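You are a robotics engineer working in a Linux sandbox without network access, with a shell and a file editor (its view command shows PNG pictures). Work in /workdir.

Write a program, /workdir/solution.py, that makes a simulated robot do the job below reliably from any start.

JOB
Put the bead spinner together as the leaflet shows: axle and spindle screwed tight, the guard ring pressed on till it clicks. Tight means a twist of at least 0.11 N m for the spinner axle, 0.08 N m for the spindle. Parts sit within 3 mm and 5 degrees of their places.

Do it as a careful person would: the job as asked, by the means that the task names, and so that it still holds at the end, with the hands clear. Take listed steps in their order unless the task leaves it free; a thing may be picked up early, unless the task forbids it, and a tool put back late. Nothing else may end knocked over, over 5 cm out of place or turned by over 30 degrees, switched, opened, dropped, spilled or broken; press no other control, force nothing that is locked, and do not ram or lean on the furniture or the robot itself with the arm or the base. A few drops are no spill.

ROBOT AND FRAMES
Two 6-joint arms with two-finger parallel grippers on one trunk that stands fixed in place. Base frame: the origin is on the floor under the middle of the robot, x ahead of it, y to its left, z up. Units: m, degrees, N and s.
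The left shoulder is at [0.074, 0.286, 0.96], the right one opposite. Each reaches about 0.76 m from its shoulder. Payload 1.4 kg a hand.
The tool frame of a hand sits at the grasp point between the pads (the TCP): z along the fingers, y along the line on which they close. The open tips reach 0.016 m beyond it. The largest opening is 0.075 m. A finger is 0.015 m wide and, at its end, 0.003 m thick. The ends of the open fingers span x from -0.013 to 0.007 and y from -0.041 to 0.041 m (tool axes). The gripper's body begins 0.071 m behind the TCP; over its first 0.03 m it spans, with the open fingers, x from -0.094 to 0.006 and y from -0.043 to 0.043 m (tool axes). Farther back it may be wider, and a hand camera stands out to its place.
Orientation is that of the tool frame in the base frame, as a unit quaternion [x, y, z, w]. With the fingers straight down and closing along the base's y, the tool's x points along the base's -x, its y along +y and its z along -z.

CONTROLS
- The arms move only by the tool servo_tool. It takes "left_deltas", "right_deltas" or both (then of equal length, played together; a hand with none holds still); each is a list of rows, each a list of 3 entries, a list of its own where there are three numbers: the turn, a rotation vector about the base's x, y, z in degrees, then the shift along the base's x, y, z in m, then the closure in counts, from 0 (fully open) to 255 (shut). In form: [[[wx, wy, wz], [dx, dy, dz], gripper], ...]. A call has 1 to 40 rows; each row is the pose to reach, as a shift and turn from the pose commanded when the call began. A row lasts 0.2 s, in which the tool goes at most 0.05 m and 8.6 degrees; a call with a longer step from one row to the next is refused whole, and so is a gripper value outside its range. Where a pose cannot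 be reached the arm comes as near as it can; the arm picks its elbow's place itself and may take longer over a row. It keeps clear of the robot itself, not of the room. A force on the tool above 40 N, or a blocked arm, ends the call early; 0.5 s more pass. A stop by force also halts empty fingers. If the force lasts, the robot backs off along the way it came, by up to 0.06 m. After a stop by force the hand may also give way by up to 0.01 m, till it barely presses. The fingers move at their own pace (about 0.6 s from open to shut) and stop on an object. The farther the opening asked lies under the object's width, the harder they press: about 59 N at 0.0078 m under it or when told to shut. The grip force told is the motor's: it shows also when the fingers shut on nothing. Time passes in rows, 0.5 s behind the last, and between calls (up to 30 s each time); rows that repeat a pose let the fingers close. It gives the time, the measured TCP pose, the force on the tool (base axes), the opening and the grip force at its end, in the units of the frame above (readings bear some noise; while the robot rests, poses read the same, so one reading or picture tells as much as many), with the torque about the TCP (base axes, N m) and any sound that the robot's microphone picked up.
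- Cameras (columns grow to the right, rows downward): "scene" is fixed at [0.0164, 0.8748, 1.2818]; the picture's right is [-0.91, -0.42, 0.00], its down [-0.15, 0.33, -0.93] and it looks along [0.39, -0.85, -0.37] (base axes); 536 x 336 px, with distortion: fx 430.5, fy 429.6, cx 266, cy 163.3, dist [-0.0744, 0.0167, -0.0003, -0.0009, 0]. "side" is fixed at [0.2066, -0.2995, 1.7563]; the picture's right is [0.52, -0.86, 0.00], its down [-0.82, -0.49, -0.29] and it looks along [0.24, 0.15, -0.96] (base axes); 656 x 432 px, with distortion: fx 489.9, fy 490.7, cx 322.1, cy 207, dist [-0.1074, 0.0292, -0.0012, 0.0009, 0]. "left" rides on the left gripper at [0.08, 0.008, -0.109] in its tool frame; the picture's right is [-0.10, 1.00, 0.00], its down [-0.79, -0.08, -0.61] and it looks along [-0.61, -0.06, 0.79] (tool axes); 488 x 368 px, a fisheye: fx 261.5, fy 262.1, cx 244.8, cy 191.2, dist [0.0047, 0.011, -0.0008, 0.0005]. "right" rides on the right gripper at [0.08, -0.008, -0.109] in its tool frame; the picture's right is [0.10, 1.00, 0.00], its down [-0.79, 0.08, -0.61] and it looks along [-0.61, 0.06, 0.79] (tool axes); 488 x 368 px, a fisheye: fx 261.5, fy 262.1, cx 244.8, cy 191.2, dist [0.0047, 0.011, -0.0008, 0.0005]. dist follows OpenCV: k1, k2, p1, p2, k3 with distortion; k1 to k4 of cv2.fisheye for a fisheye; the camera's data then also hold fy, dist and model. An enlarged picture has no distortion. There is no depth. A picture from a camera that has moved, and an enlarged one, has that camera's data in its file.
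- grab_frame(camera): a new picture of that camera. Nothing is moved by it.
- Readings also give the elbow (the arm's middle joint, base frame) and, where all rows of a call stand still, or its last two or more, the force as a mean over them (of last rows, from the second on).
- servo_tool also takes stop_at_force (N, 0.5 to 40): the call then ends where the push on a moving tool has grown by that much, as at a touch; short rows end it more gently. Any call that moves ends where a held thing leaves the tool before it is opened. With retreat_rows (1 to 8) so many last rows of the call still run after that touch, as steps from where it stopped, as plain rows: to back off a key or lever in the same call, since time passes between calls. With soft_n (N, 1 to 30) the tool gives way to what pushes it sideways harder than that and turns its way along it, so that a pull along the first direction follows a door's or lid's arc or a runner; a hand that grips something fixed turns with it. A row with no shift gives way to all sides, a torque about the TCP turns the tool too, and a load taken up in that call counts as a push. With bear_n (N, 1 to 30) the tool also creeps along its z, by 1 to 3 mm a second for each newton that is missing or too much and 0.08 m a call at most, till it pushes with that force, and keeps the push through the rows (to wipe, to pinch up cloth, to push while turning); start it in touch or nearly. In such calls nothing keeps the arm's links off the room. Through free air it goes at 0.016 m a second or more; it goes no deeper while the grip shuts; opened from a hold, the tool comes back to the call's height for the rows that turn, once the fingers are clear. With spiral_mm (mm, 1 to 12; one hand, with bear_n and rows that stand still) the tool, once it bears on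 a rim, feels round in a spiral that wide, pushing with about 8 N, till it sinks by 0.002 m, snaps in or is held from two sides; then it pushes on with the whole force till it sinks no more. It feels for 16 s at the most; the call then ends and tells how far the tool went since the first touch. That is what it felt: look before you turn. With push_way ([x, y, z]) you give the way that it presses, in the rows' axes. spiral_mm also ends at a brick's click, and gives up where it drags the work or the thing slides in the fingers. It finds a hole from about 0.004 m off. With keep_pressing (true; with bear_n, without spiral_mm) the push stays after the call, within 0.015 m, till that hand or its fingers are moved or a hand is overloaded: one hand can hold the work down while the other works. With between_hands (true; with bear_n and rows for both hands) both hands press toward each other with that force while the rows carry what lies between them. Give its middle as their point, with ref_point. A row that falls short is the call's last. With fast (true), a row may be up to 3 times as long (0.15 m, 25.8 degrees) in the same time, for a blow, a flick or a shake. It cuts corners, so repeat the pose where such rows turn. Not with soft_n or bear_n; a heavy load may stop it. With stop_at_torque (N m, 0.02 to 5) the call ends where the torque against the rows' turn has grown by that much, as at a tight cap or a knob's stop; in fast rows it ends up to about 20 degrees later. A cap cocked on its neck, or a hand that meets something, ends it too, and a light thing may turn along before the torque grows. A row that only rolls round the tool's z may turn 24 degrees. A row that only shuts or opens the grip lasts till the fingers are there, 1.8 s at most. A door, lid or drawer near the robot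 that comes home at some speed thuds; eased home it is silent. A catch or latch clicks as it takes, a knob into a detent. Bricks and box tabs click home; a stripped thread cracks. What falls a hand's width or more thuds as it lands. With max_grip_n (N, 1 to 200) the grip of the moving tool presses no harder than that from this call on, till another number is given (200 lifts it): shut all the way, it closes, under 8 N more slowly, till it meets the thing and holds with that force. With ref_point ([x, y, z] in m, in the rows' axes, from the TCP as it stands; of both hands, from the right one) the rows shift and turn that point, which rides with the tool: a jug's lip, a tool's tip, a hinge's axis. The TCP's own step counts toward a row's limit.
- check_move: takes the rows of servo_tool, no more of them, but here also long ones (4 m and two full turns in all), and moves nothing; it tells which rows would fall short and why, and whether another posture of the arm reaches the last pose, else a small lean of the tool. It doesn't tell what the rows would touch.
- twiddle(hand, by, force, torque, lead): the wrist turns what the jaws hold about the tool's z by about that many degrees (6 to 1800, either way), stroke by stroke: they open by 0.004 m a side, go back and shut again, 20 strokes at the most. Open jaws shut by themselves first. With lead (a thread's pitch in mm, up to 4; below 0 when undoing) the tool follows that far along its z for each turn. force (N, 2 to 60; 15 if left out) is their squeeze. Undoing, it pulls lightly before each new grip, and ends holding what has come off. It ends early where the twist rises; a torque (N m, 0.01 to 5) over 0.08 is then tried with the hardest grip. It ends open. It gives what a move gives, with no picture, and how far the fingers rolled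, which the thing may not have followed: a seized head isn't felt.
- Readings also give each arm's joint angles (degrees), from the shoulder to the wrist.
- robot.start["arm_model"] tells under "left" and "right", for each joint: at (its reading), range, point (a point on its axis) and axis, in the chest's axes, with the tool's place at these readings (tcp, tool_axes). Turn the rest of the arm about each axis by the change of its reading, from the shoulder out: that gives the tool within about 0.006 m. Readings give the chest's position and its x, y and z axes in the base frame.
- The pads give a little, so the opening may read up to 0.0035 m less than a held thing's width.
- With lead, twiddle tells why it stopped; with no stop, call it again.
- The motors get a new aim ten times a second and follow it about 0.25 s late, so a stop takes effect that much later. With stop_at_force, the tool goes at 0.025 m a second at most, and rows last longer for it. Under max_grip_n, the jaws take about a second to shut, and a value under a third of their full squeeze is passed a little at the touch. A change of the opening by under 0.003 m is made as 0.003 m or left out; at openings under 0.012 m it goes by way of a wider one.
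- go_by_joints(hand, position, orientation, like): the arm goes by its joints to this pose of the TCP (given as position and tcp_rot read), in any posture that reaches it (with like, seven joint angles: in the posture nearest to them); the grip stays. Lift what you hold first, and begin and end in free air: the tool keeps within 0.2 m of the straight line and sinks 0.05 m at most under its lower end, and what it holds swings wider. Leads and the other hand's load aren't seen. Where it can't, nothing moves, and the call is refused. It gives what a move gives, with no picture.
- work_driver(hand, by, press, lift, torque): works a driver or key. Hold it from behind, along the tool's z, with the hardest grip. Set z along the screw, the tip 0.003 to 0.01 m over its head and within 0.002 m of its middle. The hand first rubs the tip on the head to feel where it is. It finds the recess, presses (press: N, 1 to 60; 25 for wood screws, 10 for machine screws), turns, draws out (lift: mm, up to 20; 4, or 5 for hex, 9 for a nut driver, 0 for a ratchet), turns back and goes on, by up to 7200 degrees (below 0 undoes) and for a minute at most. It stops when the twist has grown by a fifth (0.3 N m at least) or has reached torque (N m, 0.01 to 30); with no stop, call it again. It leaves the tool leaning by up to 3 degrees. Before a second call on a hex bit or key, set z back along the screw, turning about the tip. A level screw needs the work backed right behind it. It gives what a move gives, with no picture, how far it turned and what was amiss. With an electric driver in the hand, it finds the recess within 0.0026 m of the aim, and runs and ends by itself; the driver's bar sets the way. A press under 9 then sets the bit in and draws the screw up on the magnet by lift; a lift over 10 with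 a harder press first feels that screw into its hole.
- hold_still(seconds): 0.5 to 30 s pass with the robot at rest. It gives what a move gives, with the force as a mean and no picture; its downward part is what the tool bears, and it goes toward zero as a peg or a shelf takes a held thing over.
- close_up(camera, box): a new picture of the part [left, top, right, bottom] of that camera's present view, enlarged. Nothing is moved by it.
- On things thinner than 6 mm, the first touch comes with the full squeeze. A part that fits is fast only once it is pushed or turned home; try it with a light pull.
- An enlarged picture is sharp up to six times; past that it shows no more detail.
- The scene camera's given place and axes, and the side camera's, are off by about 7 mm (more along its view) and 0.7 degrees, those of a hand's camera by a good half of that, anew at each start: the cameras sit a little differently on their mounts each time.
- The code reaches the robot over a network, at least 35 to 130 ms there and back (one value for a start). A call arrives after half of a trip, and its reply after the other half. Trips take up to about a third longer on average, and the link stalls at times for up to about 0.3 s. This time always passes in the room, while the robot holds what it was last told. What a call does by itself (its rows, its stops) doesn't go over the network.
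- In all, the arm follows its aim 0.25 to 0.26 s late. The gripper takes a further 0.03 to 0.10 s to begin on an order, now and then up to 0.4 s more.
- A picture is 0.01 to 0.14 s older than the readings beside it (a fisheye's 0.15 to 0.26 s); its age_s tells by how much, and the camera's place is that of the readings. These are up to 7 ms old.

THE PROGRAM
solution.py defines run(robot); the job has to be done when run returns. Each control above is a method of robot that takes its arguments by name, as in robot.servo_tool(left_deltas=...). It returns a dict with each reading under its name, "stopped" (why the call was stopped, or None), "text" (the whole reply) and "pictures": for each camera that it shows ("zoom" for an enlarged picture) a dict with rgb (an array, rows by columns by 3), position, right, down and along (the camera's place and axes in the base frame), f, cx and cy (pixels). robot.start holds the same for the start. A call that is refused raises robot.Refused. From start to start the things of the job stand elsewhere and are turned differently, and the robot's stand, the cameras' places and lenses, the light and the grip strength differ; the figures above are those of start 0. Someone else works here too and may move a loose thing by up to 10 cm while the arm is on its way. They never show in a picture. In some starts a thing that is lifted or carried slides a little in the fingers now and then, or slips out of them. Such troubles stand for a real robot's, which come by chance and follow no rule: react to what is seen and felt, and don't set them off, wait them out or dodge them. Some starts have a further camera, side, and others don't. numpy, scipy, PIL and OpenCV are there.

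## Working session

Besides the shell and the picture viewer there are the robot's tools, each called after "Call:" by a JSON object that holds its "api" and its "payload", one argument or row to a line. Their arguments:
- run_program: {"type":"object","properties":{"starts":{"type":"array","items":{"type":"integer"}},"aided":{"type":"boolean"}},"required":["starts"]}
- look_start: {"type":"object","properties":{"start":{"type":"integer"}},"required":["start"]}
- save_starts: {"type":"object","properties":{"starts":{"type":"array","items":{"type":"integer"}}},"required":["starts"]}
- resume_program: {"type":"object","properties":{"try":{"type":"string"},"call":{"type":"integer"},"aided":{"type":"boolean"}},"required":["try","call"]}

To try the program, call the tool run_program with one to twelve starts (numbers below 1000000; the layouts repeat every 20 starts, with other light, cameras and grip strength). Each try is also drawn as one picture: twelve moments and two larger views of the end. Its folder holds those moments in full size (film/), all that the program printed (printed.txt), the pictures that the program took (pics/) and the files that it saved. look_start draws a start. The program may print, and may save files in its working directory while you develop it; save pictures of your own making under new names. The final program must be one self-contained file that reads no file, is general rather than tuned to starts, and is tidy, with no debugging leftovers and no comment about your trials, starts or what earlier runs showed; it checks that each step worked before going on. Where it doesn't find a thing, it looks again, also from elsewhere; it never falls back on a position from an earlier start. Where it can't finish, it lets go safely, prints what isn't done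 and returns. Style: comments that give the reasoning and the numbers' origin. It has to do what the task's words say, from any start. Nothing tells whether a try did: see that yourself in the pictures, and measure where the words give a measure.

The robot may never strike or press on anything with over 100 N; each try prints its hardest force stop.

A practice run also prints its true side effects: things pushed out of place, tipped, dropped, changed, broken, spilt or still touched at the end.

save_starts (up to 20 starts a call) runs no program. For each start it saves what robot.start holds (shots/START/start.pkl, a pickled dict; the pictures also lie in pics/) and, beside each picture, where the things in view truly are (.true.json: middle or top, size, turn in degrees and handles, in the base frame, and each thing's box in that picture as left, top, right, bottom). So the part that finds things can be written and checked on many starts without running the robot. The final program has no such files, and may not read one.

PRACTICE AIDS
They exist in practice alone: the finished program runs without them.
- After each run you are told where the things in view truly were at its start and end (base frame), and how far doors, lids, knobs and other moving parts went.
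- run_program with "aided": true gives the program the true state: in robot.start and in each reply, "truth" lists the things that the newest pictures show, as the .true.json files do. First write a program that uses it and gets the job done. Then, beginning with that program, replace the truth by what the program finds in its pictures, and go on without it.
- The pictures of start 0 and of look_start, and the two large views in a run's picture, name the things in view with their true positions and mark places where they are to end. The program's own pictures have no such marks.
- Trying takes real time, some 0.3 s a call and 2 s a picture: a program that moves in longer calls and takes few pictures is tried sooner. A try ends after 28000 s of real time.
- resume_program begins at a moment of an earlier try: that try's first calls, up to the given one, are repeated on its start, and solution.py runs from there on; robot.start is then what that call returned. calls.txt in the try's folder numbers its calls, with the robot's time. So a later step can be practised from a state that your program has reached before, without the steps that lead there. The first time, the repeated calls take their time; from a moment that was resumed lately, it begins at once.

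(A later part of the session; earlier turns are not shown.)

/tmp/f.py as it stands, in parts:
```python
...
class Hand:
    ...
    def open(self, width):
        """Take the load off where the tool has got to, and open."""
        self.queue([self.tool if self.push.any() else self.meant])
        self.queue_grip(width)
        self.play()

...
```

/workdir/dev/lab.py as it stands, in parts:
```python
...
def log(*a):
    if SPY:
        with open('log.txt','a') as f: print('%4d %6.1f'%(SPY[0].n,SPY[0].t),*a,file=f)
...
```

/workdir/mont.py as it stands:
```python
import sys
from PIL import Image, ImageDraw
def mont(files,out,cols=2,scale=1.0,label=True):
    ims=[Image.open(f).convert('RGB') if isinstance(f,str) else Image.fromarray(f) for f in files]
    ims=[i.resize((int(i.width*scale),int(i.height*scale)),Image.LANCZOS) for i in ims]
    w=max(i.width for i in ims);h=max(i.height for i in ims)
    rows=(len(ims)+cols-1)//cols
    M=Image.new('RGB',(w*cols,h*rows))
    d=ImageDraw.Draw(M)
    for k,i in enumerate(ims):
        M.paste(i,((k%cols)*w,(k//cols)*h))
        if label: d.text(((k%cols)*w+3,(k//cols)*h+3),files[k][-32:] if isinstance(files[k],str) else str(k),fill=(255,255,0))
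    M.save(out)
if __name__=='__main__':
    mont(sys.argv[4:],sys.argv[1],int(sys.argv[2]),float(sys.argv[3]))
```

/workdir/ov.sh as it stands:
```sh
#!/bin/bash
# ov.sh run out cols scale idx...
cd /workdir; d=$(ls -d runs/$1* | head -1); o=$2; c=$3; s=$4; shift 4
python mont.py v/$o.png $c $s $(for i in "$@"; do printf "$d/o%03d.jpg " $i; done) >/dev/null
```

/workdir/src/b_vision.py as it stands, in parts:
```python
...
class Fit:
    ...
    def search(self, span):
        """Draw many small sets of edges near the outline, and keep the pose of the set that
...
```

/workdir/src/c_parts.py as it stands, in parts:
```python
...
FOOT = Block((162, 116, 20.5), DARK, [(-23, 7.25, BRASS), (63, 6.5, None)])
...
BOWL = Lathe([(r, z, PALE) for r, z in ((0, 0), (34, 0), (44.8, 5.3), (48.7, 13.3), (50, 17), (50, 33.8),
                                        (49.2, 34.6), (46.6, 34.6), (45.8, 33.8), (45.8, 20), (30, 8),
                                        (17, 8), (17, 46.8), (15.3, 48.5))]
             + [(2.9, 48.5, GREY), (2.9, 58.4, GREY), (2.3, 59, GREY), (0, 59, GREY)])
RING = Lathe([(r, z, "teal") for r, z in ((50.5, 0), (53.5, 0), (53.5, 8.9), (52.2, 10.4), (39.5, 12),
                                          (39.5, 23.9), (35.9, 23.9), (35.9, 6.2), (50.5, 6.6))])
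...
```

```bash
cd /workdir && cat src/f_bench.py && cat dev/lab.py dev/z9.py dev/z1.py dev/z2.py dev/z8.py; cat lg.sh
```

```text
# ---------------------------------------------------------------- the kit, and ways to hold it

def grip(point, lean, pad):
    """A part's pose in the tool frame when that point of the pads lies on this point of the part
    (both in mm) and the fingers lean so far from the part's axis."""
    return inv(pose(np.array(point) * MM, leaning(0, lean)) @ pose(-np.array(pad) * MM))


def across(height, width):
    """A hold on a lying part, as its width and grips: across it at this height, leaning either way."""
    return width, [pose(r=rot(Z, roll)) @ grip((0, 0, height), lean, (0, 0, 12))
                   for lean in range(50, 140, 10) for roll in (0, 180)]


def endwise(height, width, over):
    """A hold on a lying part that needs no room beside it: the tips pinch the two faces that lie about
    this height, so far over its axis."""
    return width, [inv(pose(np.array([-over, 0, height]) * MM, np.c_[way * Y, way * Z, X]) @ pose(-TIP * Z))
                   for way in (1, -1)]


class Part:
    """A part of the kit, with its seat in the foot's frame, the tilts at which it may rest (the
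    usual one first), its width in the grips in which it can be put in, and its slot in the rack; all in mm."""

    def __init__(self, name, shape, seat, tilts, width, grips, holds=(), slot=None):
        self.name, self.shape, self.seat = name, shape, np.array(seat) * MM
        self.rests = [resting(shape, tilt) for tilt in tilts]
        self.width, self.grips = width * MM, grips
        self.opening = min(self.width + 18 * MM, 0.052)
        self.slot = slot and np.array(slot) * MM
        self.bulk, self.standoff = shape.surface(4 * MM)[0], 0.055
        # How to take it when it lies and has to be laid anew, with the fingers clear of the rest of it.
        self.holds = [(wide * MM, [held for held in some if not any(
            in_gripper(carry(held, shape.surface(1.5 * MM)[0]) + slip * X, (wide + 5) * MM, 1 * MM).any()
            for slip in (-4 * MM, 4 * MM))]) for wide, some in holds]
        self.place = None              # its pose while it is loose and in no hand, if that is known
        self.astray = False            # whether it has fallen, or was not where it should be
        self.mounted, self.proud = False, 0.0
        self.threaded, self.fast = False, False        # fast: it can no longer be lifted off
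        self.base = None               # the part to measure its place from, if not the foot

    def rests_like(self, place):
        """The rests that are tilted about as this pose is; one that has gone astray may be in any."""
        return [rest for rest in self.rests
                if self.astray or abs(angle(rest[:3, 2], Z) - angle(place[:3, 2], Z)) < 20]


def kit():
    """The parts in the leaflet's order."""
    def bearing(name, seat, slot):
        # On the bare table only the very ends of the fingers can take it.
        return Part(name, BEARING, (-23, 0, seat), [0], 22,
                    [grip((0, 0, 3.5), lean, (1, 0, 11)) for lean in (0, 10, 20, 30, 40)]
                    + [grip((0, 0, 5), lean, (2 + lean / 30, 0, 14)) for lean in (0, 15, 30)], slot=(slot, 0, 25))

    # A lying axle only just balances on its collar; once moved, it tips onto its shaft.
    axle = Part("axle", AXLE, (-23, 0, 12), [105, 90, 42, 0], 7,
                [grip((0, 0, 40), lean, (0, 0, 9)) for lean in (30, 37, 44)],
                [across(14.4, 26), across(36, 7.7), endwise(14.2, 12, 7.1)])
    # The sleeve is taken high up, for its pedestal in the rack is as wide as it is.
    sleeve = Part("sleeve", SLEEVE, (-23, 0, 41), [0, 90], 14,
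                  [grip((0, 0, 12.5), lean, (1, 0, 11)) for lean in (0, 10, 20, 30, 40)]
                  + [grip((0, 0, 8), 68, (0, 0, 12))], [across(8, 14), endwise(8, 16, -2)], (-48, 0, 25))
    bowl = Part("bowl", BOWL, (-23, 0, 34), [0], 34,
                [grip((0, 0, 40), lean, (0, 0, 8)) for lean in (5, 15, 25, 35, 45)])
    ring = Part("guard ring", RING, (-23, 0, 62), [0], 3.6,
                [grip((0, side * 37.7, 15.5), lean, (3.5, 0, 17.5))
                 for side in (1, -1) for lean in (5, 15, 25, 35, 45)])
    # The spindle lies on the table, so it is taken across and ends up in level fingers.
    spindle = Part("spindle", SPINDLE, (-23, 0, 82), [97, 0], 12.8,
                   [grip((0, 0, 50), lean, (0, 0, 11.5)) for lean in (70, 73, 76)],
                   [across(48, 13), across(12, 24), across(60, 12.3)])
    spindle.base, axle.threaded, spindle.threaded = ring, True, True
    needle = Part("needle", NEEDLE, (63, 0, 5), [90, 0], 11.4,
                  [grip((0, 0, 38), lean, (0, 0, 11)) for lean in (15, 30, 45, 55)]
                  + [grip((0, 0, 38), 57, (-2, 0, 13.5))], [across(25, 12)], (81, 0, 4))
    # The fingers must pass the hook, whichever way it points, so all the room that it sweeps counts.
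    needle.bulk = np.vstack([needle.bulk, STEM] + [HOOK[::4] @ rot(Z, turn) - drop * Z for turn in range(0, 360, 20)
                                                   for drop in np.arange(0, 0.05, 8 * MM)])
    needle.opening, needle.standoff = 0.056, 0.085
    return (axle, bearing("first bearing", 34, -90), sleeve, bearing("second bearing", 57, -6), bowl,
            ring, spindle, needle)


# ---------------------------------------------------------------- choosing poses

@functools.cache
def gripper(opening):
    """Points on the fingers, the gripper's body, the wrist and the camera, in the tool frame."""
    plate = np.array([(x, y, z) for z in np.linspace(FINGER_Z[0], TIP, 17)
                      for sweep_x in [np.interp(z, FINGER_Z, FINGER_SWEEP)]
                      for x in np.linspace(sweep_x, FINGER_EDGE, int((FINGER_EDGE - sweep_x) / 0.006) + 2)
                      for y in (0, np.interp(z, FINGER_Z, FINGER_BACK))]) + opening / 2 * Y
    solids = [((-0.094, -0.045, -0.14), (0.006, 0.045, -0.066)),
              ((-0.08, -0.035, -0.2), (-0.01, 0.035, -0.14)),
              ((0.006, -0.022, -0.124), (0.094, 0.022, -0.094))]
    return np.vstack([plate, plate * [1, -1, 1]] + [box(*np.array(s), 0.012) for s in solids])


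def all_round(place, turns=range(-180, 180, 10)):
    """A part's pose, turned about the part's own axis."""
    return [place @ pose(r=rot(Z, turn)) for turn in turns]


def sides_of(place):
    """The same, as far as the fingers can come at it: across a lying part they may tip by 30 degrees."""
    return all_round(place) if place[2, 2] > 0.5 else all_round(place, range(-30, 40, 10))


class Space:
    """What is in the way, as a cloud of points, and how hard the hand is to push down there."""

    # The front of the robot's own platform, with the margin that the robot keeps from it.
    PLATFORM = box(np.array([0.16, -0.44, 0.72]), np.array([0.175, 0.44, 0.84]), 8 * MM)
    FAR = 0.03

    def __init__(self, clouds, push, shunned):
        self.tree, self.push, self.shunned = cKDTree(np.vstack([self.PLATFORM, *clouds])), push, shunned

    def distance(self, points):
        return min(self.FAR, self.tree.query(points, distance_upper_bound=self.FAR)[0].min())

    def clearance(self, tool, opening):
        """How far the hand stays from things and from the table, which the tips may come near."""
        points = gripper(round(opening, 3))
        placed = carry(tool, points)
        over_table = (placed[:, 2] - TABLE + 3 * MM * (points[:, 2] > 0.008)).min()
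        return over_table if over_table < 2 * MM else min(over_table, self.distance(placed))

    def cost(self, side, tool, opening, rise=0.0, least=4 * MM):
        """What speaks against a pose and the way up from it: joints near their limits, things near
        the hand, a soft arm, and earlier failures. Points are about 4 mm apart, so anything nearer
        may be touching."""
        room = joint_room(side, tool)
        if room > 2 and rise:
            room = min(room, joint_room(side, raised(tool, rise)) + 3)
        gap = self.clearance(tool, opening) if room > 2 else 0
        if gap < least:
            return np.inf
        # An aim more than about 0.125 m ahead of the tool counts as a blocked arm.
        q = joints_for(side, tool)
        ahead = np.linalg.norm((chain(side, q + lead(side, q, -self.push * Z, PAD))[0] - tool)[:3, 3])
        failures = sum(side == arm and np.linalg.norm(difference(tool, there) / np.repeat([0.1, 25], 3)) < 1
                       for arm, there in self.shunned)
        return (np.exp((2 - room) / 10) + 1.5 * np.exp((4 * MM - gap) / (5 * MM)) + (ahead / 0.075) ** 3
                + 0.4 * failures)

    def ways(self, side, places, held, opening, *how):
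        """(cost, tool pose) for a part in one grip at each of these places."""
        return [(self.cost(side, place @ inv(held), opening, *how), place @ inv(held)) for place in places]

    def longest_stroke(self, sides, place, grips, opening, most, rise=0.055, apart_from=None):
        """The best clockwise stroke about a standing part: (cost, side, first tool pose, degrees).
        Another hand's pose may be given; the arms then need 65 degrees between their headings."""
        strokes = []
        for side, held in itertools.product(sides, grips):
            costs, tools = zip(*self.ways(side, all_round(pose(place[:3, 3])), held, opening, rise))
            if apart_from is not None:
                costs = [cost if ARM_SIGN[side] * (bearing_of(tool[:3, 2]) - bearing_of(apart_from[:3, 2])) > 65
                         else np.inf for cost, tool in zip(costs, tools)]
            for first, steps in itertools.product(range(len(costs)), range(3, most // 10 + 1)):
                if steps <= first:
                    strokes.append((max(costs[first - steps:first + 1]) + 1.2 * most / (10 * steps),
                                    side, tools[first], 10 * steps))
        return cheapest(strokes, "no arm has room to turn it" if apart_from is None else None)


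def cheapest(options, lack=None):
    """The option whose first entry, its cost, is least; Trouble or None if none is possible."""
    best = min(options, key=lambda option: option[0], default=[np.inf])
    if np.isfinite(best[0]):
        return best
    if lack:
        raise Trouble(lack)


def hook_risk(held, turn, opening):
    """What speaks against a grip on the needle whose hook is turned so: the fingers would meet the
    wire, or they would if they were some mm off."""
    hook = carry(held @ pose(r=rot(Z, turn)), HOOK)
    return sum(cost for slip, cost in ((0, np.inf), (3 * MM, 1.2), (6 * MM, 0.6)) if any(
        in_gripper(hook + way * slip * held[:3, 0], opening, 1.5 * MM).any() for way in (1, -1)))


def lookouts(side, point, turn, distance):
    """Tool poses from which a point shows in the half of the picture that the fingers leave free,
    the steepest first."""
    axes = [leaning(bearing_of(point - ARM_BASE[side]) + turn, lean) for lean in range(0, 60, 5)]
    tools = [pose(point - r @ ([0.08, 0, -0.109] + distance * rot(Y, -19) @ Z), r) for r in axes]
    return [tool for tool in tools if joint_room(side, tool) > 5 and tool[0, 3] > 0.2]


PARKED = {"left": pose([0.22, 0.42, 0.98], leaning(30, 0)),
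          "right": pose([0.22, -0.42, 0.98], leaning(-30, 0))}
OTHER = {"left": "right", "right": "left"}


# ---- development helpers
import pickle,time,sys,os,traceback
np.set_printoptions(precision=2,suppress=True,linewidth=170)
def overlay(fits,scale=1,gamma=0.8,view=None):
    v=view or fits[0].view;im=cv2.resize((255*(v.lens['rgb']/255.)**gamma).astype(np.uint8),None,fx=scale,fy=scale,interpolation=cv2.INTER_CUBIC)
    for k,f in enumerate(fits):
        p,uv,n,c=f.outline()
        if len(p)<2: continue
        g,ok=f.edges(uv,n,c,3)
        for u,o,gg in zip(uv,ok,g):
            x,y=(int(round(t)) for t in (u+.5)*scale-.5)
            cv2.rectangle(im,(x,y),(x+1,y+1),(0,255,255) if o and abs(gg)<1.3 else (255,0,255),-1)
        cv2.putText(im,'%.2f/%d'%(f.support,f.count),(30,28+14*k),0,0.45,(255,255,0),1)
    return im
NPIC=[0];SPY=[]
def keep(im,tag=''):
    im=np.ascontiguousarray(im);cv2.putText(im,tag,(30,14),0,0.45,(255,255,0),1);cv2.imwrite('o%03d.jpg'%NPIC[0],im[...,::-1]);NPIC[0]+=1;return NPIC[0]-1
def mm(d): return np.round(np.array(d)*([1e3]*3+[1]*3)[:len(d)],1)
def log(*a):
    if SPY:
        with open('log.txt','a') as f: print('%4d %6.1f'%(SPY[0].n,SPY[0].t),*a,file=f)
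class Spy:
    """wraps the robot: remembers truths and texts"""
    def __init__(s,robot,n=0): SPY[:]=[s];s._r=robot;s.start=robot.start;s.Refused=robot.Refused;s.truth={};s._see(robot.start);s.f=open('replies.txt','w');s.t=robot.start.get('t',0);s.n=n
    def _see(s,r):
        seen={}
        for t in r.get('truth') or []: seen.setdefault(t['name'],[]).append(t)
        s.truth.update(seen);s.seen=seen
    def __getattr__(s,n):
        def call(**k):
            s.n+=1;r=getattr(s._r,n)(**k)
            if r.get('truth'): s._see(r)
            s.t=r.get('t',s.t)
            s.f.write('--- %d %s %s\n%s\n'%(s.n,n,{a:(b if 'deltas' not in a else (len(b),np.round(b[-1][0],1),np.round(np.array(b[-1][1])*1e3,1),b[-1][2])) for a,b in k.items()},r['text'][:1500]));s.f.flush()
            odd=[l for l in r['text'].split('\n') if not l.startswith(('left_','right_','chest','t:','left joints','right joints','stops so far'))]
            if odd and n in('servo_tool','hold_still'): log('SAID',' | '.join(odd)[:250])
            return r
        return call
def tell(*names):
    r=SPY[0]
    return ' '.join('T:%s %s y%d t%d z%s'%(n[-6:],t['centre'][:2],t['yaw'],t['tilt'],t['foot_top_z'][0]) for n in names for t in r.seen.get(n,[]))
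SHAPES={k:v for k,v in list(globals().items()) if k.isupper() and hasattr(v,'outline')}
def shape_name(sh): return next((k for k,v in SHAPES.items() if v is sh),type(sh).__name__)
class Pk(pickle.Pickler):
    def persistent_id(s,o):
        if isinstance(o,Spy): return 'robot'
        if isinstance(o,type) and o.__name__ in globals() and globals()[o.__name__] is o: return 'class:'+o.__name__
        if hasattr(o,'outline') and not isinstance(o,type) and shape_name(o) in SHAPES: return shape_name(o)
class Upk(pickle.Unpickler):
    def persistent_load(s,k): return (SPY[0] if SPY else None) if k=='robot' else globals()[k[6:]] if k.startswith('class:') else SHAPES[k]
def save(o,path,mode='wb'):
    with open(path,mode) as f: Pk(f).dump(o)
def restore(path):
    with open(path,'rb') as f: return Upk(f).load()
def dump(job,name):
    r=SPY[0];save(dict(job=job,start=r.start,n=r.n),'job_%s.pkl'%name);log('DUMP',name)
def undump(robot,path):
    r=Spy(robot);d=restore(path);r.start=d['start'];r.n=d['n'];fresh={p.name:p for p in kit()}
    for p in d['job'].parts: p.__dict__.update({k:v for k,v in fresh[p.name].__dict__.items() if k not in('place','mounted','proud','fast','base','astray')});p.__dict__.setdefault('astray',False);p.base=fresh[p.name].base and d['job'].ring
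    return d['job']
def record(f,tag):
    if not SPY: return
    v=f.view;k=keep(overlay([f]),tag)
    save(dict(lens=v.lens,tint=v.tint,tool=v.tool,mount=v.mount,opening=v.opening,shape=f.shape,guess=f.guess,spread=np.linalg.inv(f.prior),covers=f.covers,pose=f.pose,support=f.support,truth=SPY[0].seen,tag=tag),'fit%03d.pkl'%k)
    log('  o%03d'%k,tag,'%.2f/%d s%.1f'%(f.support,f.count,f.surprise),mm(difference(f.guess,f.pose)))
def wrap_method(cls,name,after):
    old=getattr(cls,name)
    def new(s,*a,**k):
        r=old(s,*a,**k);after(s,r,*a,**k);return r
    setattr(cls,name,new)
wrap_method(Bench,'look',lambda s,f,hand,shape,*a,**k:record(f,hand.side[0]+' '+shape_name(shape)))
wrap_method(Calibration,'observe',lambda s,r,hand,f:record(f,hand.side[0]+' sight'))
def _found(s,r,views):
    log('FOUND foot',mm(s.foot[:3,3])[:2],round(s.calibration.state[26]),'rack',None if s.rack is None else mm(s.rack[:3,3])[:2],*['%s %s'%(p.name[-6:],None if p.place is None else (*np.int32(mm(carry(p.place,p.shape.middle))).tolist(),int(bearing_of(p.place[:3,2])),int(angle(p.place[:3,2],Z)))) for p in s.parts if not p.mounted])
    if SPY: save(dict(views=views,job=s,truth=SPY[0].truth),'survey%d.pkl'%s.surveys)
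wrap_method(Bench,'find_all',_found)
def _plan(s,r,side,part,tool,*a,**k): log('AT',part.name,side,'hd %d lean %d room %d'%(bearing_of(-tool[:3,0]+tool[:3,2]),angle(tool[:3,2],-Z),joint_room(side,tool)),'miss',mm(difference(r[0].tool,r[0].meant))[:3])
wrap_method(Bench,'approach',_plan)
def _insp(s,r,part,hand=None): log('INSPECTED',part.name,mm(carry(part.place,part.shape.middle)),int(bearing_of(part.place[:3,2])),int(angle(part.place[:3,2],Z)),tell(TRUE[part.name]))
wrap_method(Bench,'inspect',_insp)
wrap_method(Hand,'shut',lambda s,r,*a:log('shut',s.side,s.opening))
wrap_method(Hand,'twist',lambda s,r,n:log('twist',n,round(r,2),tell('spinner axle' if s.opening>.02 else 'spindle'),tell('spinner foot' if s.opening>.02 else 'spinner bowl')))
def _press(s,r,path,force,at,slant=0):
    if s.part: log('press',force,'short',mm(carry(s.tool,at)-carry(path[-1],at)))
wrap_method(Hand,'press',_press)
TRUE={'axle':'spinner axle','first bearing':'ball bearing','second bearing':'ball bearing','sleeve':'spacer sleeve','bowl':'spinner bowl','guard ring':'guard ring','spindle':'spindle','needle':'beading needle'}
wrap_method(Bench,'confirm',lambda s,r,hand,part,proud:log('CONFIRMED',part.name,tell(TRUE[part.name],'spinner foot')))
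wrap_method(Job,'see_hook',lambda s,r:log('HOOK',round(r,1),'world',round(wrap(r+bearing_of(s.place(s.needle)[:3,0])),1),tell('beading needle','spinner foot')))
wrap_method(Job,'next_needle_move',lambda s,r,h:log('MOVE',r[0],'lean',round(angle(r[1][:3,2],-Z)),r[2:]))
_attempt=Job.attempt
def attempt(s,action,*a):
    def spy(*a):
        try: action(*a)
        except (Trouble,s.robot.Refused) as e: log('TROUBLE',e,[(f.name,f.lineno) for f in traceback.extract_tb(e.__traceback__)][1:]);raise
    return _attempt(s,spy,*a)
Job.attempt=attempt
def drive(job,first=0,last=99,only=None):
    for i,(name,step) in enumerate(job.steps()):
        if first<=i<=last and (only is None or i in only):
            dump(job,str(i));log('STEP',i,name)
            if not job.do(step): print('FAILED',name);break
    dump(job,'end')
    for hand in job.hands.values(): job.attempt(job.park,hand)
def _play(s,r,**k):
    if np.linalg.norm(s.push)>3 and not s.part and s.closure<255: log('push',np.round(s.push,1),'felt',s.reply[s.side+'_wrist_force'],'short',mm(difference(s.meant,s.tool)),'lead',mm([np.linalg.norm((chain(s.side,s.aim)[0]-chain(s.side,s.read)[0])[:3,3])]),tell('guard ring'))
wrap_method(Hand,'play',_play)
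_hs=hook_scores
def hook_scores(view,place):
    r=_hs(view,place);b=HOOK_TURNS[r.argmax()];log('hookview',b,round(r.max(),1),round(r[abs(wrap(HOOK_TURNS-b))>25].max(),1),'hd',round(bearing_of(view.tool[:3,1])-90));return r
_settle=Hand.settle
def settle(s,target,*a,**k):
    try: _settle(s,target,*a,**k)
    finally:
        m=difference(s.tool,target)[:3]
        if np.linalg.norm(m)>4*MM: log('MISS',s.side,mm(m))
Hand.settle=settle

# axle drop tests: let it fall while it is carried
def run(robot):
    r=Spy(robot);job=Job(r);seed=int(abs(r.start['pictures']['left']['rgb'].astype(int).sum()))%100000;rng=np.random.default_rng(seed)
    follow,travel=Hand.follow,Bench.travel;armed=[False];left=[2];carries=[0]
    def trav(s,hand,*a):
        if hand.part and left[0]:
            carries[0]+=1
            armed[0]=rng.random()<0.55 or (angle(hand.held[:3,2],-Z)<55)
        return travel(s,hand,*a)
    def fol(s,path):
        if armed[0] and s.part:
            armed[0]=False;left[0]-=1;k=min(int(rng.integers(2,8)),len(path)-1)
            s.queue(path[:k]);s.closure=round(255*(1-(s.opening+0.008)/WIDEST));s.queue((path+path[-1:]*3)[k:k+3]);s.play()
            where=mm(carry(s.tool@s.held,s.part.shape.middle));s.go(raised(s.meant,0.03));s.shut(30);s.picture()
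            log('DROPPED',s.part.name,k,len(path),where,tell(TRUE[s.part.name]));raise Trouble('test drop')
        return follow(s,path)
    Hand.follow,Bench.travel=fol,trav
    class Done(Exception): pass
    def stop(*a): raise Done
    Job.run_down=stop
    try: drive(job,0,1)
    except Done: print('AXLE IN');dump(job,'end')
def run(robot): drive(Job(Spy(robot)))

def run(robot):
    job=undump(robot,'/workdir/runs/045_start17/job_end.pkl')
    drive(job,8,9)

# drop tests: let parts fall on their way to the foot
def run(robot):
    r=Spy(robot);job=Job(r);seed=int(abs(r.start['pictures']['left']['rgb'].astype(int).sum()))%100000;rng=np.random.default_rng(seed)
    names=[p.name for p in job.parts]
    todo=set(rng.choice(names[1:4],1))|set(rng.choice(names[4:6],1))|set(rng.choice(names[6:8],1))
    if rng.random()<.5: todo|=set(rng.choice(names,1))
    log('TODROP',[str(t) for t in todo])
    follow,put_in=Hand.follow,Bench.put_in;armed=[False]
    def put(s,hand,*a):
        armed[0]=hand.part.name in todo;return put_in(s,hand,*a)
    def fol(s,path):
        if armed[0] and s.part:
            armed[0]=False;todo.discard(s.part.name);k=int(rng.uniform(0.1,0.85)*len(path))+1
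            follow(s,path[:k]);where=mm(carry(s.tool@s.held,s.part.shape.middle));s.open(s.opening+0.006);s.queue([s.meant]*3);s.play();s.go(raised(s.meant,0.03));s.shut(30);s.picture()
            log('DROPPED',s.part.name,k,len(path),where,tell(TRUE[s.part.name]));raise Trouble('test drop')
        return follow(s,path)
    Hand.follow,Bench.put_in=fol,put
    drive(job)
#!/bin/bash
# lg.sh RUN_startS [pattern] : log without pictures
grep -v "SAID stops so far: [0-9]*$" /workdir/runs/$1/log.txt | grep -E "${2:-.}" | cut -c1-${3:-200}
```

```bash
cd /workdir && ./lg.sh 059_start207 . 190 | tail -n 110 | head -n 90
```

```text
 114  269.9   o029 l sight 0.80/87 s0.3 [-0.4 -0.8  0.   0.  -0.1 -0.2]
 116  273.1   o030 l sight 0.70/155 s0.9 [ 0.7  1.1 -0.  -0.3  0.2 -0. ]
 118  276.3   o031 l sight 0.79/90 s1.0 [ 0.3 -0.3 -0.6 -0.1  0.1 -0.1]
 121  285.0   o032 r sight 0.85/131 s0.5 [-0.   0.2 -0.1  0.  -0.1  0. ]
 123  288.3   o033 r sight 0.89/132 s1.2 [-0.7 -0.6  0.4  0.2  0.   0.2]
 125  290.4   o034 r sight 0.71/118 s0.9 [ 0.3  0.1 -0.4  0.2  0.1  0.2]
 125  290.4 FOUND foot [510.   93.7] 95 rack [438.8 -62.5] axle (455, -118, 749, 108, 104) earing (349, -52, 771, 0, 0) sleeve (391, -56, 775, 0, 0) earing (432, -61, 771, 0, 0) bowl (516, 2
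 127  314.6 INSPECTED axle [ 453.6 -120.8  750.1] 109 104 T:r axle [0.459, -0.117] y15 t105 z0.727
 132  329.0   o035 r AXLE 0.76/189 s1.2 [-0.9  7.1 -1.4 -0.4 -0.1  0.5]
 137  333.7   o036 r AXLE 0.72/201 s0.2 [ 0.2  0.1  0.2 -0.1 -0.  -0.1]
 140  337.8 AT axle right hd 109 lean 5 room 35 miss [-0.7 -0.4 -0.6]
 141  339.6 shut right 0.0248
 146  351.9 press 1 short [-0.5 -1.1 -0.3]
 149  355.6 INSPECTED axle [ 413.  -157.5  750.1] -70 104 T:r axle [0.418, -0.155] y-154 t105 z0.728
 153  362.8   o037 r AXLE 0.48/190 s1.2 [ 0.2 -1.3 -3.1 -0.3 -0.1 -0.3]
 155  364.6   o038 r AXLE 0.64/208 s1.1 [-1.5  0.1 -0.8  0.5  0.2  3.6]
 156  366.7 AT axle right hd -70 lean 5 room 32 miss [-0.3 -0.4 -0.4]
 157  368.4 shut right 0.0248
 161  375.5 press 1 short [-1.2 -1.3 -2. ]
 166  385.5 INSPECTED axle [ 388.2 -135.2  750.1] -59 104 T:r axle [0.393, -0.139] y-146 t105 z0.728
 170  394.6   o039 r AXLE 0.77/198 s1.2 [-1.2 -6.8 -2.   0.1  0.  -0.6]
 172  396.3   o040 r AXLE 0.76/216 s0.7 [ 0.3 -0.2 -0.8  0.2  0.1  0.1]
 174  399.5 AT axle right hd -59 lean 19 room 46 miss [0.5 0.4 0.5]
 175  401.9 shut right 0.0068
 177  404.3   o041 r AXLE 0.83/150 s1.0 [-0.7  0.6 -0.2 -0.  -0.   0.1]
 179  411.4   o042 r sight 0.90/212 s1.8 [-0.9 -0.2  0.1  0.1  0.1 -0.1]
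 180  411.4   o043 r AXLE 0.80/148 s0.1 [ 0.1 -0.  -0.   0.1 -0.  -0. ]
 184  415.6 MISS right [-1.3 -1.2 -5.9]
 185  415.6   o044 r FOOT 0.97/102 s1.2 [-0.7  0.6  1.  -0.2  0.1 -0.1]
 186  415.6   o045 r AXLE 0.84/148 s0.1 [ 0.1  0.  -0.  -0.   0.   0. ]
 188  417.0   o046 r FOOT 0.77/141 s1.6 [-1.1  0.4  0.7  0.3 -0.1 -0.2]
 193  422.5 press 1.5 short [-1.4  1.  -0.1]
 200  440.0   o047 l AXLE 0.54/164 s0.6 [ 2.3  0.   1.5  0.1 -0.1 -0. ]
 202  441.7   o048 l AXLE 0.64/212 s0.6 [-0.2  1.8  0.2  0.1 -0.2  0. ]
 203  443.9 AT axle left hd -9 lean 30 room 72 miss [-0.5  0.  -0.2]
 204  445.6 shut left 0.0064
 206  448.0   o049 l AXLE 0.69/150 s0.7 [ 0.4  0.4  0.2  0.   0.1 -0. ]
 208  450.1   o050 l sight 0.98/228 s1.0 [ 0.  -0.3  0.1  0.1  0.1  0.1]
 209  450.1   o051 l AXLE 0.67/149 s0.2 [ 0.  -0.   0.1  0.1  0.   0. ]
 212  452.3   o052 l FOOT 0.85/110 s1.8 [ 1.5 -0.4  0.2  0.1 -0.5  0.5]
 213  452.3   o053 l AXLE 0.67/149 s0.2 [ 0.2 -0.1 -0.1 -0.  -0.   0. ]
 216  454.7   o054 l FOOT 0.87/106 s2.0 [-0.9  0.9 -1.3  0.2  0.2  0.2]
 221  460.2 press 1.5 short [-0.5  0.1  2.5]
 223  462.0   o055 l AXLE 0.73/142 s0.9 [-0.2  0.7 -0.4  0.2 -0.3 -0. ]
 228  465.9   o056 l FOOT 0.03/99 s1.2 [ 0.4 -0.9  0.7  0.   0.1 -0. ]
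 232  470.5 press 1.5 short [ 2.  -0.4  3.7]
 234  472.2   o057 l AXLE 0.67/150 s1.1 [-0.2  0.8 -0.5  0.1 -0.1 -0. ]
 236  473.4   o058 l FOOT 0.02/102 s0.8 [ 0.2 -0.5  0.6 -0.   0.   0. ]
 240  478.1 press 1.5 short [ 2.1 -0.3  3.8]
 242  479.8   o059 l AXLE 0.67/151 s1.1 [ 0.1  0.8 -0.4  0.1 -0.1 -0. ]
 247  483.8   o060 l FOOT 0.15/110 s2.4 [-0.1 -0.  -0.  -0.4 -0.1  1.1]
 250  487.5 press 1.5 short [ 1.9 -0.3  3.5]
 252  489.2   o061 l AXLE 0.70/150 s0.9 [-0.   0.7 -0.4  0.1 -0.  -0. ]
 255  491.3   o062 l FOOT 0.01/101 s1.6 [ 0.1 -0.9  1.1 -0.3 -0.2 -0.1]
 260  496.8 press 1.5 short [-0.4  0.4  3.7]
 262  498.5   o063 l AXLE 0.67/151 s1.1 [ 0.3  0.7 -0.4  0.  -0.1 -0. ]
 265  500.6   o064 l FOOT 0.03/101 s1.1 [ 0.7  0.   0.8 -0.1  0.   0.1]
 270  506.2 press 1.5 short [ 2.  -0.6  3.9]
 272  507.9   o065 l AXLE 0.68/151 s0.9 [ 0.2  0.7 -0.4  0.2 -0.1 -0. ]
 274  509.1   o066 l FOOT 0.03/102 s2.5 [ 2.1  0.1  1.  -0.   0.4 -0. ]
 279  514.6 press 1.5 short [-0.  -0.6  4. ]
 281  516.4   o067 l AXLE 0.68/151 s0.7 [-0.3  0.5 -0.1 -0.1  0.1 -0. ]
 284  518.4   o068 l FOOT 0.03/101 s2.5 [ 2.2  0.   1.  -0.1  0.1  0.2]
 289  524.0 press 1.5 short [0.3 0.6 4. ]
 291  525.7   o069 l AXLE 0.68/150 s1.1 [-0.1  0.9 -0.5  0.1 -0.1 -0. ]
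 293  526.8   o070 l FOOT 0.10/99 s2.8 [ 1.9 -0.5  1.9 -0.1 -0.1  0.1]
 298  532.3 press 1.5 short [0.6 0.2 4. ]
 299  534.1 TROUBLE the axle does not go in [('screw_in_axle', 1908), ('mount', 1834), ('put_in', 1776)]
 302  539.5 MISS left [-18.2  13.  -25.5]
 302  539.5 TROUBLE the left hand has met something [('recover', 2097), ('put_aside', 1722), ('lay_down', 1706), ('settle', 2250), ('settle', 900)]
 315  565.1 FOUND foot [509.4  93.3] 94 rack [439.5 -64.3] axle None earing (349, -51, 771, 0, 0) sleeve (391, -56, 775, 0, 0) earing (434, -65, 771, 0, 0) bowl (516, 250, 769, 0, 0) d ring 
 316  565.1   o071 l AXLE 0.69/152 s1.8 [-0.3 -1.2  0.2 -1.2  1.3  0.2]
 319  576.1   o072 l AXLE 0.69/153 s1.0 [-0.5  0.7  0.3  1.1  0.4 -0. ]
 322  579.7   o073 l FOOT 0.02/128 s0.2 [-0.2 -0.2  0.2 -0.  -0.  -0.2]
 323  579.7   o074 l FOOT 0.03/137 s0.9 [-3.3 -3.2  0.3  0.2  0.  -0.5]
 324  579.7   o075 l AXLE 0.64/152 s0.9 [-0.3  0.8  0.4  0.9  0.3  0. ]
 328  583.2   o076 l FOOT 0.74/82 s7.6 [ 2.  -9.   9.4  3.6 -2.1 -7.1]
 329  583.2   o077 l FOOT 0.47/137 s7.0 [-1.  -8.4 11.   4.7 -2.9 -5.6]
 329  583.2 TROUBLE the place for the axle is not to be seen [('screw_in_axle', 1908), ('mount', 1834), ('put_in', 1765)]
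 331  585.2   o078 l AXLE 0.67/153 s1.5 [-0.   1.3 -0.8  0.4  0.1 -0. ]
 334  588.6   o079 l AXLE 0.65/153 s0.4 [-0.2 -0.1 -0.1 -0.3 -0.1 -0. ]
 336  591.5   o080 l FOOT 0.04/166 s2.4 [ 3.1 -1.   8.6  0.6 -0.4 -0.4]
 337  591.5   o081 l FOOT 0.03/177 s1.8 [ 6.4  1.5  7.2  0.5 -0.1 -0.2]
 338  591.5   o082 l AXLE 0.63/153 s1.1 [-0.4 -0.8 -0.2 -0.1  0.1  0. ]
 340  593.1   o083 l FOOT 0.16/161 s2.2 [ 3.8 -3.   4.   1.5  0.1 -1.1]
 341  593.1   o084 l FOOT 0.13/157 s2.6 [10.9 -0.5  3.9 -0.2  1.9  0.3]
 341  593.1 TROUBLE the place for the axle is not to be seen [('screw_in_axle', 1908), ('mount', 1834), ('put_in', 1765)]
 344  600.2 MISS left [-15.   11.3 -26.4]
 344  600.2 TROUBLE the left hand has met something [('recover', 2097), ('put_aside', 1722), ('lay_down', 1706), ('settle', 2250), ('settle', 900)]
 345  600.2   o085 l AXLE 0.60/159 s3.3 [ 0.3  2.9 -2.1  2.4  0.5  0.2]
```

```bash
cd /workdir && for d in runs/05[2-9]_start*; do grep -H "press" $d/log.txt | awk '{print}' | head -n 400 > /dev/null; done; cat dev/t42.py; cat sm.py
```

```text
import glob,re,collections,sys
st=collections.defaultdict(list)
for f in sorted(glob.glob('/workdir/runs/0[5-9]*_start*/log.txt')):
    if f.split('/')[3][:3]<sys.argv[1]: continue
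    at=None;n=0;sh=[]
    for l in open(f):
        m=re.search(r' AT (.*?) (left|right) hd (-?\d+) lean (\d+)',l)
        if m: at=(m.group(1).split()[-1],m.group(2),int(round(int(m.group(4))/5)*5));n=0;looks=0;new=False
        if re.search(r'o\d+ [lr] (FOOT|Stack|BOWL|RING) ',l): new=True
        if ' press 1.5 ' in l and at and new: n+=1;new=False
        if at and n and ('CONFIRMED' in l or 'does not go in' in l):
            st[at].append(n if 'CONF' in l else 99);at=None
for k in sorted(st): print(k,len(st[k]),sorted(collections.Counter(st[k]).items()))
import sys,re,glob
for d in sorted(sum([glob.glob('/workdir/runs/%s*/log.txt'%a) for a in sys.argv[1:]],[])):
    L=open(d).read().split('\n');out=[];step=None;cur=[];pecks=0;tw=[]
    def flush():
        global cur,pecks,tw
        if step is not None and (cur or pecks or tw): out.append('%s:%s%s%s'%(step,'p%d'%pecks if pecks else '',' tw'+'/'.join(tw[:1]+tw[1:][-2:]) if tw else '',''.join(' '+c for c in cur)))
        cur=[];pecks=0;tw=[]
    last=''
    for l in L:
        m=re.search(r'STEP (\d)',l)
        if m: flush();step=m.group(1)
        if ' press 1.5' in l: pecks+=1
        if 'twist 4' in l: tw.append(l.split()[4])
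        if ' push [' in l: last=re.search(r'push \[([^\]]*)\]',l).group(1).split()[-1]
        if 'snap' in l: cur.append('snap>'+last)
        elif 'SAID' in l: cur.append('<<'+l.split('SAID')[1][:60]+'>>')
        if 'TROUBLE' in l: cur.append('!!'+l.split('TROUBLE')[1].split('[')[0][:50])
        if 'MOVE' in l: cur.append('m')
        if 'FOUND' in l and step!='0': cur.append('survey')
    flush();print(d.split('/')[-2],L[-2].split()[1] if len(L)>1 else '',' | '.join(out)[:900])grep: runs/053_start120/log.txt: No such file or directory
grep: runs/054_start114/log.txt: No such file or directory
```

```bash
cd /workdir && cat > dev/t48.py <<'EOF'
import glob,re,collections,sys
# for each press of an insertion: how short, whether it was taken as success, and the support of the next look at the mark
st=collections.defaultdict(list)
for f in sorted(glob.glob('/workdir/runs/0[4-9]*_start*/log.txt')):
    if f.split('/')[3][:3]<sys.argv[1]: continue
    at=None;pend=None;lastsup=None
    for l in open(f):
        m=re.search(r' AT (.*?) (left|right) hd (-?\d+) lean (\d+)',l)
        if m:
            if pend: st[pend[0]].append((pend[1],'ok',pend[2],pend[3]));pend=None
            at=m.group(1).split()[-1]+('L' if int(m.group(4))<25 and m.group(1)=='axle' else '')
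        m=re.search(r'o\d+ [lr] (FOOT|Stack|BOWL|RING) ([\d.]+)/',l)
        if m:
            if pend: st[pend[0]].append((pend[1],float(m.group(2)),pend[2],pend[3]));pend=None
            lastsup=float(m.group(2))
        m=re.search(r'press 1.5 short \[ *(\S+) +(\S+) +(\S+) *\]',l)
        if m and at: pend=(at,float(m.group(3)),lastsup,f.split('/')[3])
        if pend and (' sight ' in l or 'TROUBLE' in l): st[pend[0]].append((pend[1],'ok' if 'sight' in l else 'tr',pend[2],pend[3]));pend=None
for k in ('axle','spindle'):
    print(k,'ok:',sorted(a[0] for a in st[k] if a[1]=='ok'))
    print(k,'retry:',sorted((a[0],a[2],a[1],a[3][:3]+a[3][9:]) for a in st[k] if a[1] not in('ok','tr')))
for k in st:
    if k not in('axle','spindle'): print(k,'retry:',sorted((a[0],a[2],a[1]) for a in st[k] if a[1] not in('ok','tr')))
EOF
python dev/t48.py 050
```

```text
axle ok: [-1.8, -1.7, -1.6, -1.4, -1.3, -1.3, -1.3, -1.3, -1.2, -1.2, -1.0, -1.0, -1.0, -1.0, -1.0, -0.9, -0.9, -0.7, -0.7, -0.7, -0.7, -0.7, -0.6, -0.6, -0.5, -0.5, -0.5, -0.5, -0.4, -0.4, -0.4, -0.4, -0.4, -0.4, -0.4, -0.4, -0.3, -0.3, -0.3, -0.3, -0.2, -0.2, -0.2, -0.2, -0.1, -0.0, 0.0, 0.0, 0.0, 0.0, 0.1, 0.1, 0.1, 0.1, 0.2, 0.2, 0.3, 0.3, 0.4, 0.5, 1.0, 1.0, 1.3]
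axle retry: [(1.7, 0.95, 1.0, '056150'), (1.8, 0.96, 0.94, '05118'), (2.0, 0.85, 0.78, '058181'), (2.3, 0.9, 0.89, '0519'), (2.3, 0.97, 0.99, '055114'), (2.5, 0.87, 0.03, '059207'), (2.6, 0.82, 0.82, '052137'), (2.7, 0.75, 0.77, '058181'), (2.8, 0.89, 0.89, '0519'), (2.8, 0.97, 0.06, '057166'), (2.9, 0.86, 0.85, '052128'), (3.0, 0.78, 0.74, '058181'), (3.2, 0.74, 0.81, '058181'), (3.2, 0.77, 0.76, '058181'), (3.2, 0.8, 0.85, '058181'), (3.2, 0.81, 0.75, '058181'), (3.2, 0.83, 0.83, '057168'), (3.2, 0.91, 0.9, '0519'), (3.3, 0.85, 0.83, '057168'), (3.3, 0.88, 0.85, '05115'), (3.4, 0.83, 0.83, '057175'), (3.4, 0.85, 0.85, '057168'), (3.4, 0.95, 0.94, '059209'), (3.4, 0.98, 0.95, '056150'), (3.5, 0.15, 0.01, '059207'), (3.5, 0.89, 0.92, '0519'), (3.5, 0.9, 0.91, '059205'), (3.6, 0.79, 0.83, '057175'), (3.6, 0.82, 0.79, '057175'), (3.6, 0.85, 0.93, '057176'), (3.6, 0.86, 0.8, '058181'), (3.6, 0.95, 0.92, '057169'), (3.6, 0.97, 0.95, '057169'), (3.7, 0.01, 0.03, '059207'), (3.7, 0.03, 0.02, '059207'), (3.7, 0.85, 0.85, '057168'), (3.7, 0.92, 0.91, '0519'), (3.7, 0.96, 0.95, '059209'), (3.8, 0.02, 0.15, '059207'), (3.8, 1.0, 1.0, '058183'), (3.9, 0.03, 0.03, '059207'), (3.9, 0.79, 0.77, '052127'), (4.0, 0.03, 0.03, '059207'), (4.0, 0.03, 0.1, '059207'), (4.0, 0.78, 0.82, '057175'), (4.0, 1.0, 0.98, '058183'), (4.1, 0.84, 0.86, '052128'), (4.1, 0.98, 1.0, '058183'), (4.1, 1.0, 0.97, '058183'), (4.2, 0.86, 0.88, '05115'), (4.2, 0.97, 0.99, '058183')]
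spindle ok: [-1.6]
spindle retry: [(-2.5, 0.81, 0.92, '057173'), (-1.9, 0.77, 0.9, '052137'), (-1.8, 0.79, 0.83, '057172'), (-1.8, 0.84, 0.44, '057179'), (-1.6, 0.9, 0.92, '057165'), (-1.0, 0.84, 0.79, '052114'), (-0.9, 0.76, 0.71, '056140'), (-0.8, 0.66, 0.87, '056163'), (-0.8, 0.84, 0.7, '0519'), (-0.8, 0.89, 0.63, '057178'), (-0.7, 0.84, 0.9, '057169'), (-0.5, 0.85, 0.86, '057175'), (-0.4, 0.83, 0.91, '056150'), (-0.2, 0.73, 0.65, '052127'), (-0.2, 0.74, 0.78, '05118'), (-0.2, 0.93, 0.92, '05115'), (-0.1, 0.66, 0.9, '05116'), (0.0, 0.82, 0.93, '056162'), (0.1, 0.82, 0.86, '05113'), (0.2, 0.68, 0.84, '052120'), (0.2, 0.78, 0.84, '052119'), (0.4, 0.89, 0.94, '057166'), (0.4, 0.91, 0.88, '057171'), (0.5, 0.83, 0.87, '056147'), (0.8, 0.17, 0.83, '056161'), (1.5, 0.66, 0.86, '057164'), (1.5, 0.78, 0.72, '052128'), (2.0, 0.84, 0.78, '0519'), (2.7, 0.63, 0.84, '052114'), (2.7, 0.8, 0.81, '057173'), (2.8, 0.6, 0.63, '057173'), (2.8, 0.67, 0.83, '057176'), (2.9, 0.65, 0.17, '056161'), (3.2, 0.63, 0.8, '057173'), (3.7, 0.61, 0.62, '05116'), (3.8, 0.78, 0.84, '0519'), (3.9, 0.67, 0.76, '0519'), (3.9, 0.69, 0.9, '057165'), (4.0, 0.68, 0.66, '056163'), (4.1, 0.76, 0.84, '0519'), (4.3, 0.58, 0.67, '0519'), (4.4, 0.67, 0.68, '056163'), (4.8, 0.62, 0.66, '05116'), (5.0, 0.64, 0.76, '052119'), (5.1, 0.82, 0.78, '052119'), (5.4, 0.76, 0.83, '052119'), (5.5, 0.77, 0.82, '052119'), (5.8, 0.54, 0.64, '052119'), (5.9, 0.83, 0.77, '052119')]
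axleL retry: [(1.2, 0.85, 0.86), (3.5, 0.83, 0.84), (3.7, 0.84, 0.82), (3.8, 0.86, 0.86), (4.1, 0.85, 0.84), (4.2, 0.89, 0.83)]
bearing retry: [(4.9, 0.49, 0.49), (5.2, 0.69, 0.69), (6.0, 0.54, 0.55), (6.0, 0.55, 0.55), (6.2, 0.58, 0.6), (6.4, 0.58, 0.58), (6.5, 0.54, 0.55)]
sleeve retry: [(4.1, 0.69, 0.67), (4.6, 0.67, 0.68), (5.4, 0.72, 0.67), (6.2, 0.67, 0.66)]
bowl retry: [(-3.0, 0.75, 0.92), (-1.5, 0.68, 0.9), (4.4, 0.7, 0.85), (5.5, 0.61, 0.91), (5.5, 0.67, 0.88), (5.6, 0.67, 0.92), (5.9, 0.67, 0.92), (5.9, 0.69, 0.87), (6.4, 0.67, 0.84), (6.4, 0.69, 0.81), (6.5, 0.68, 0.86), (6.5, 0.7, 0.81), (6.8, 0.65, 0.88), (7.0, 0.69, 0.82), (7.0, 0.69, 0.83), (7.2, 0.71, 0.83), (10.9, 0.7, 0.84), (23.8, 0.71, 0.07)]
ring retry: []
needle retry: [(2.9, 0.82, 0.82), (2.9, 0.83, 0.72), (5.4, 0.81, 0.84), (5.5, 0.82, 0.81), (5.7, 0.8, 0.82), (5.8, 0.79, 0.69), (5.9, 0.82, 0.81), (6.3, 0.81, 0.8), (6.3, 0.83, 0.83), (6.4, 0.81, 0.82), (6.4, 0.86, 0.89), (6.5, 0.82, 0.81), (6.6, 0.81, 0.81), (6.6, 0.81, 0.81), (7.6, 0.83, 0.83), (7.7, 0.84, 0.83), (7.8, 0.83, 0.83), (7.9, 0.83, 0.84), (8.9, 0.85, 0.86), (10.8, 0.48, 0.31), (15.4, 0.31, 0.03)]
```

```bash
cd /workdir && ./ov.sh 059_start207 f207 4 1 52 54 55 56 58 60 62 64; ls v/f207.png
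```

```text
v/f207.png
```

```bash
cd /workdir && ./lg.sh 057_start166 . 170 | grep -B8 -A22 "short.* 2.8\]" | head -n 50; echo; ./lg.sh 056_start161 . 170 | grep -B5 -A14 "press 1.5 short.* 2.9\]" | head -n 40
```

```text
  76  149.1 AT axle right hd -19 lean 25 room 57 miss [ 0.4  0.4 -0.3]
  77  150.9 shut right 0.0064
  79  153.3   o021 r AXLE 0.66/140 s0.9 [ 0.4  0.7 -0.3  0.3  0.1  0. ]
  81  155.9   o022 r sight 0.99/268 s1.0 [ 0.4  0.  -0.   0.1  0.1  0. ]
  82  155.9   o023 r AXLE 0.69/140 s1.2 [-0.7  0.6 -0.  -0.1  0.4  0.1]
  87  160.2   o024 r FOOT 0.95/110 s1.1 [-0.3  0.3  0.5  0.2  0.4  0. ]
  88  160.2   o025 r AXLE 0.74/140 s0.3 [ 0.  -0.1 -0.  -0.3  0.1  0. ]
  93  164.6   o026 r FOOT 0.97/102 s0.9 [ 0.3 -0.2  0.8  0.   0.1 -0. ]
  98  170.3 press 1.5 short [-0.  -0.4  2.8]
 100  172.1   o027 r AXLE 0.68/152 s3.8 [ 0.1  0.6 -3.7  0.5  0.3  0. ]
 105  176.3   o028 r FOOT 0.06/111 s1.2 [ 0.7 -0.3  0.1 -0.2  0.4  0.1]
 109  180.9 press 1.5 short [-2.1 -2.2  0. ]
 112  184.6   o029 r sight 0.99/135 s1.2 [-0.1 -0.1  0.1  0.2  0.2  0. ]
 113  184.6   o030 r AXLE 0.64/196 s1.0 [ 1.4 -0.2 -0.7  0.6  0.1  0. ]
 113  184.6 CONFIRMED axle T:r axle [0.402, -0.085] y72 t0 z0.756 T:r foot [0.403, -0.107] y-87 t0 z0.74
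 116  193.1   o031 r sight 1.00/131 s1.7 [-0.4 -0.5 -0.   0.5 -0.1  0. ]
 118  194.4   o032 r AXLE 0.62/215 s1.0 [-1.2  0.9 -0.3  0.5 -0.   0. ]
 121  196.9   o033 r AXLE 0.72/212 s0.8 [-1.4  0.3 -0.1  0.2  0.1  0. ]
 122  198.9 AT axle right hd 99 lean 10 room 43 miss [0.8 0.  0. ]
 142  359.0   o034 r sight 1.00/136 s2.5 [-0.5 -0.4 -0.   0.2 -0.3 -0.2]
 143  359.0   o035 r AXLE 0.57/215 s0.6 [-0.7  0.2  0.7  0.2 -0.3  0. ]
 143  359.0 CONFIRMED axle T:r axle [0.4, -0.082] y82 t0 z0.752 T:r foot [0.4, -0.105] y-90 t0 z0.74
 146  365.3   o036 r sight 1.00/159 s2.0 [-0.  -0.1  0.   0.1 -0.1 -0.2]
 148  366.5   o037 r AXLE 0.61/215 s0.6 [-0.4  1.   0.1  0.1 -0.2  0. ]
 150  368.1   o038 r AXLE 0.59/214 s0.9 [-0.7  0.5  0.6 -0.1  0.  -0. ]
 151  370.1 AT axle right hd 59 lean 10 room 51 miss [ 0.2  1.1 -0.3]
 155  374.2 twist 4 0.03 T:r axle [0.4, -0.082] y82 t0 z0.752 T:r foot [0.4, -0.105] y-90 t0 z0.74
 156  375.5 shut right 0.0244
 157  377.1 twist 1 0.18 T:r axle [0.4, -0.082] y79 t0 z0.752 T:r foot [0.4, -0.105] y-90 t0 z0.74
 158  378.1 twist 1 0.19 T:r axle [0.4, -0.082] y75 t0 z0.752 T:r foot [0.4, -0.105] y-90 t0 z0.74
 159  379.0 twist 1 0.2 T:r axle [0.4, -0.082] y71 t0 z0.752 T:r foot [0.4, -0.105] y-90 t0 z0.74

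 330  684.3   o096 r SPINDLE 0.99/129 s0.9 [ 0.3 -0.8  2.2  0.9  1.6  0.3]
 333  692.1   o097 r SPINDLE 0.95/129 s0.2 [-0.1 -0.1 -0.   0.   0.1 -0. ]
 336  696.2   o098 r RING 0.65/167 s1.8 [ 2.9  5.1 -0.2 -0.3 -1.3  0. ]
 337  696.2   o099 r SPINDLE 0.95/129 s0.1 [-0.  -0.1 -0.  -0.   0.  -0. ]
 340  699.2   o100 r RING 0.65/243 s3.3 [-1.3 -2.7  1.1  0.4  0.1  0. ]
 345  705.5 press 1.5 short [ 0.7 -0.4  2.9]
 347  707.6   o101 r SPINDLE 0.86/129 s1.1 [ 1.   0.5  0.3  0.1 -0.3 -0.1]
 352  712.1   o102 r RING 0.17/245 s2.1 [-1.6  0.4  0.1  0.3  0.5  0. ]
 357  718.5 press 1.5 short [-1.  -0.8  0.8]
 361  721.6   o103 r RING 0.83/161 s0.5 [ 0.9  0.   1.6 -0.5 -0.7  0. ]
 362  721.6   o104 r SPINDLE 0.96/165 s1.5 [-0.   0.1  0.6  1.1 -0.3  0. ]
 362  721.6 CONFIRMED spindle T:pindle [0.502, -0.011] y-102 t0 z0.828 T:r foot [0.501, -0.035] y-94 t0 z0.74
 367  732.0   o105 r SPINDLE 0.96/151 s0.4 [-2.3  0.3  0.8  0.4 -0.1 -0. ]
 369  733.8   o106 r SPINDLE 0.93/180 s0.4 [ 0.   1.4 -0.1 -0.4 -0.   0. ]
 370  736.0 AT spindle right hd 79 lean 30 room 32 miss [-0.7 -0.6 -0.1]
 400  982.4   o107 r RING 0.83/309 s0.3 [-2.1 -0.1  0.4 -0.3 -0.1 -0. ]
 401  982.4   o108 r SPINDLE 0.91/188 s0.3 [-0.1  0.2  0.6  0.1  0.1 -0. ]
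 401  982.4 CONFIRMED spindle T:pindle [0.501, -0.011] y-105 t0 z0.822 T:r foot [0.5, -0.034] y-94 t0 z0.74
 408 1000.5   o109 r RING 0.93/258 s0.8 [-1.5  0.4  0.2 -0.3 -0.7  0. ]
 411 1003.5   o110 r RING 0.81/288 s0.9 [-0.8  0.9  0.3 -0.1 -0.8  0. ]
```

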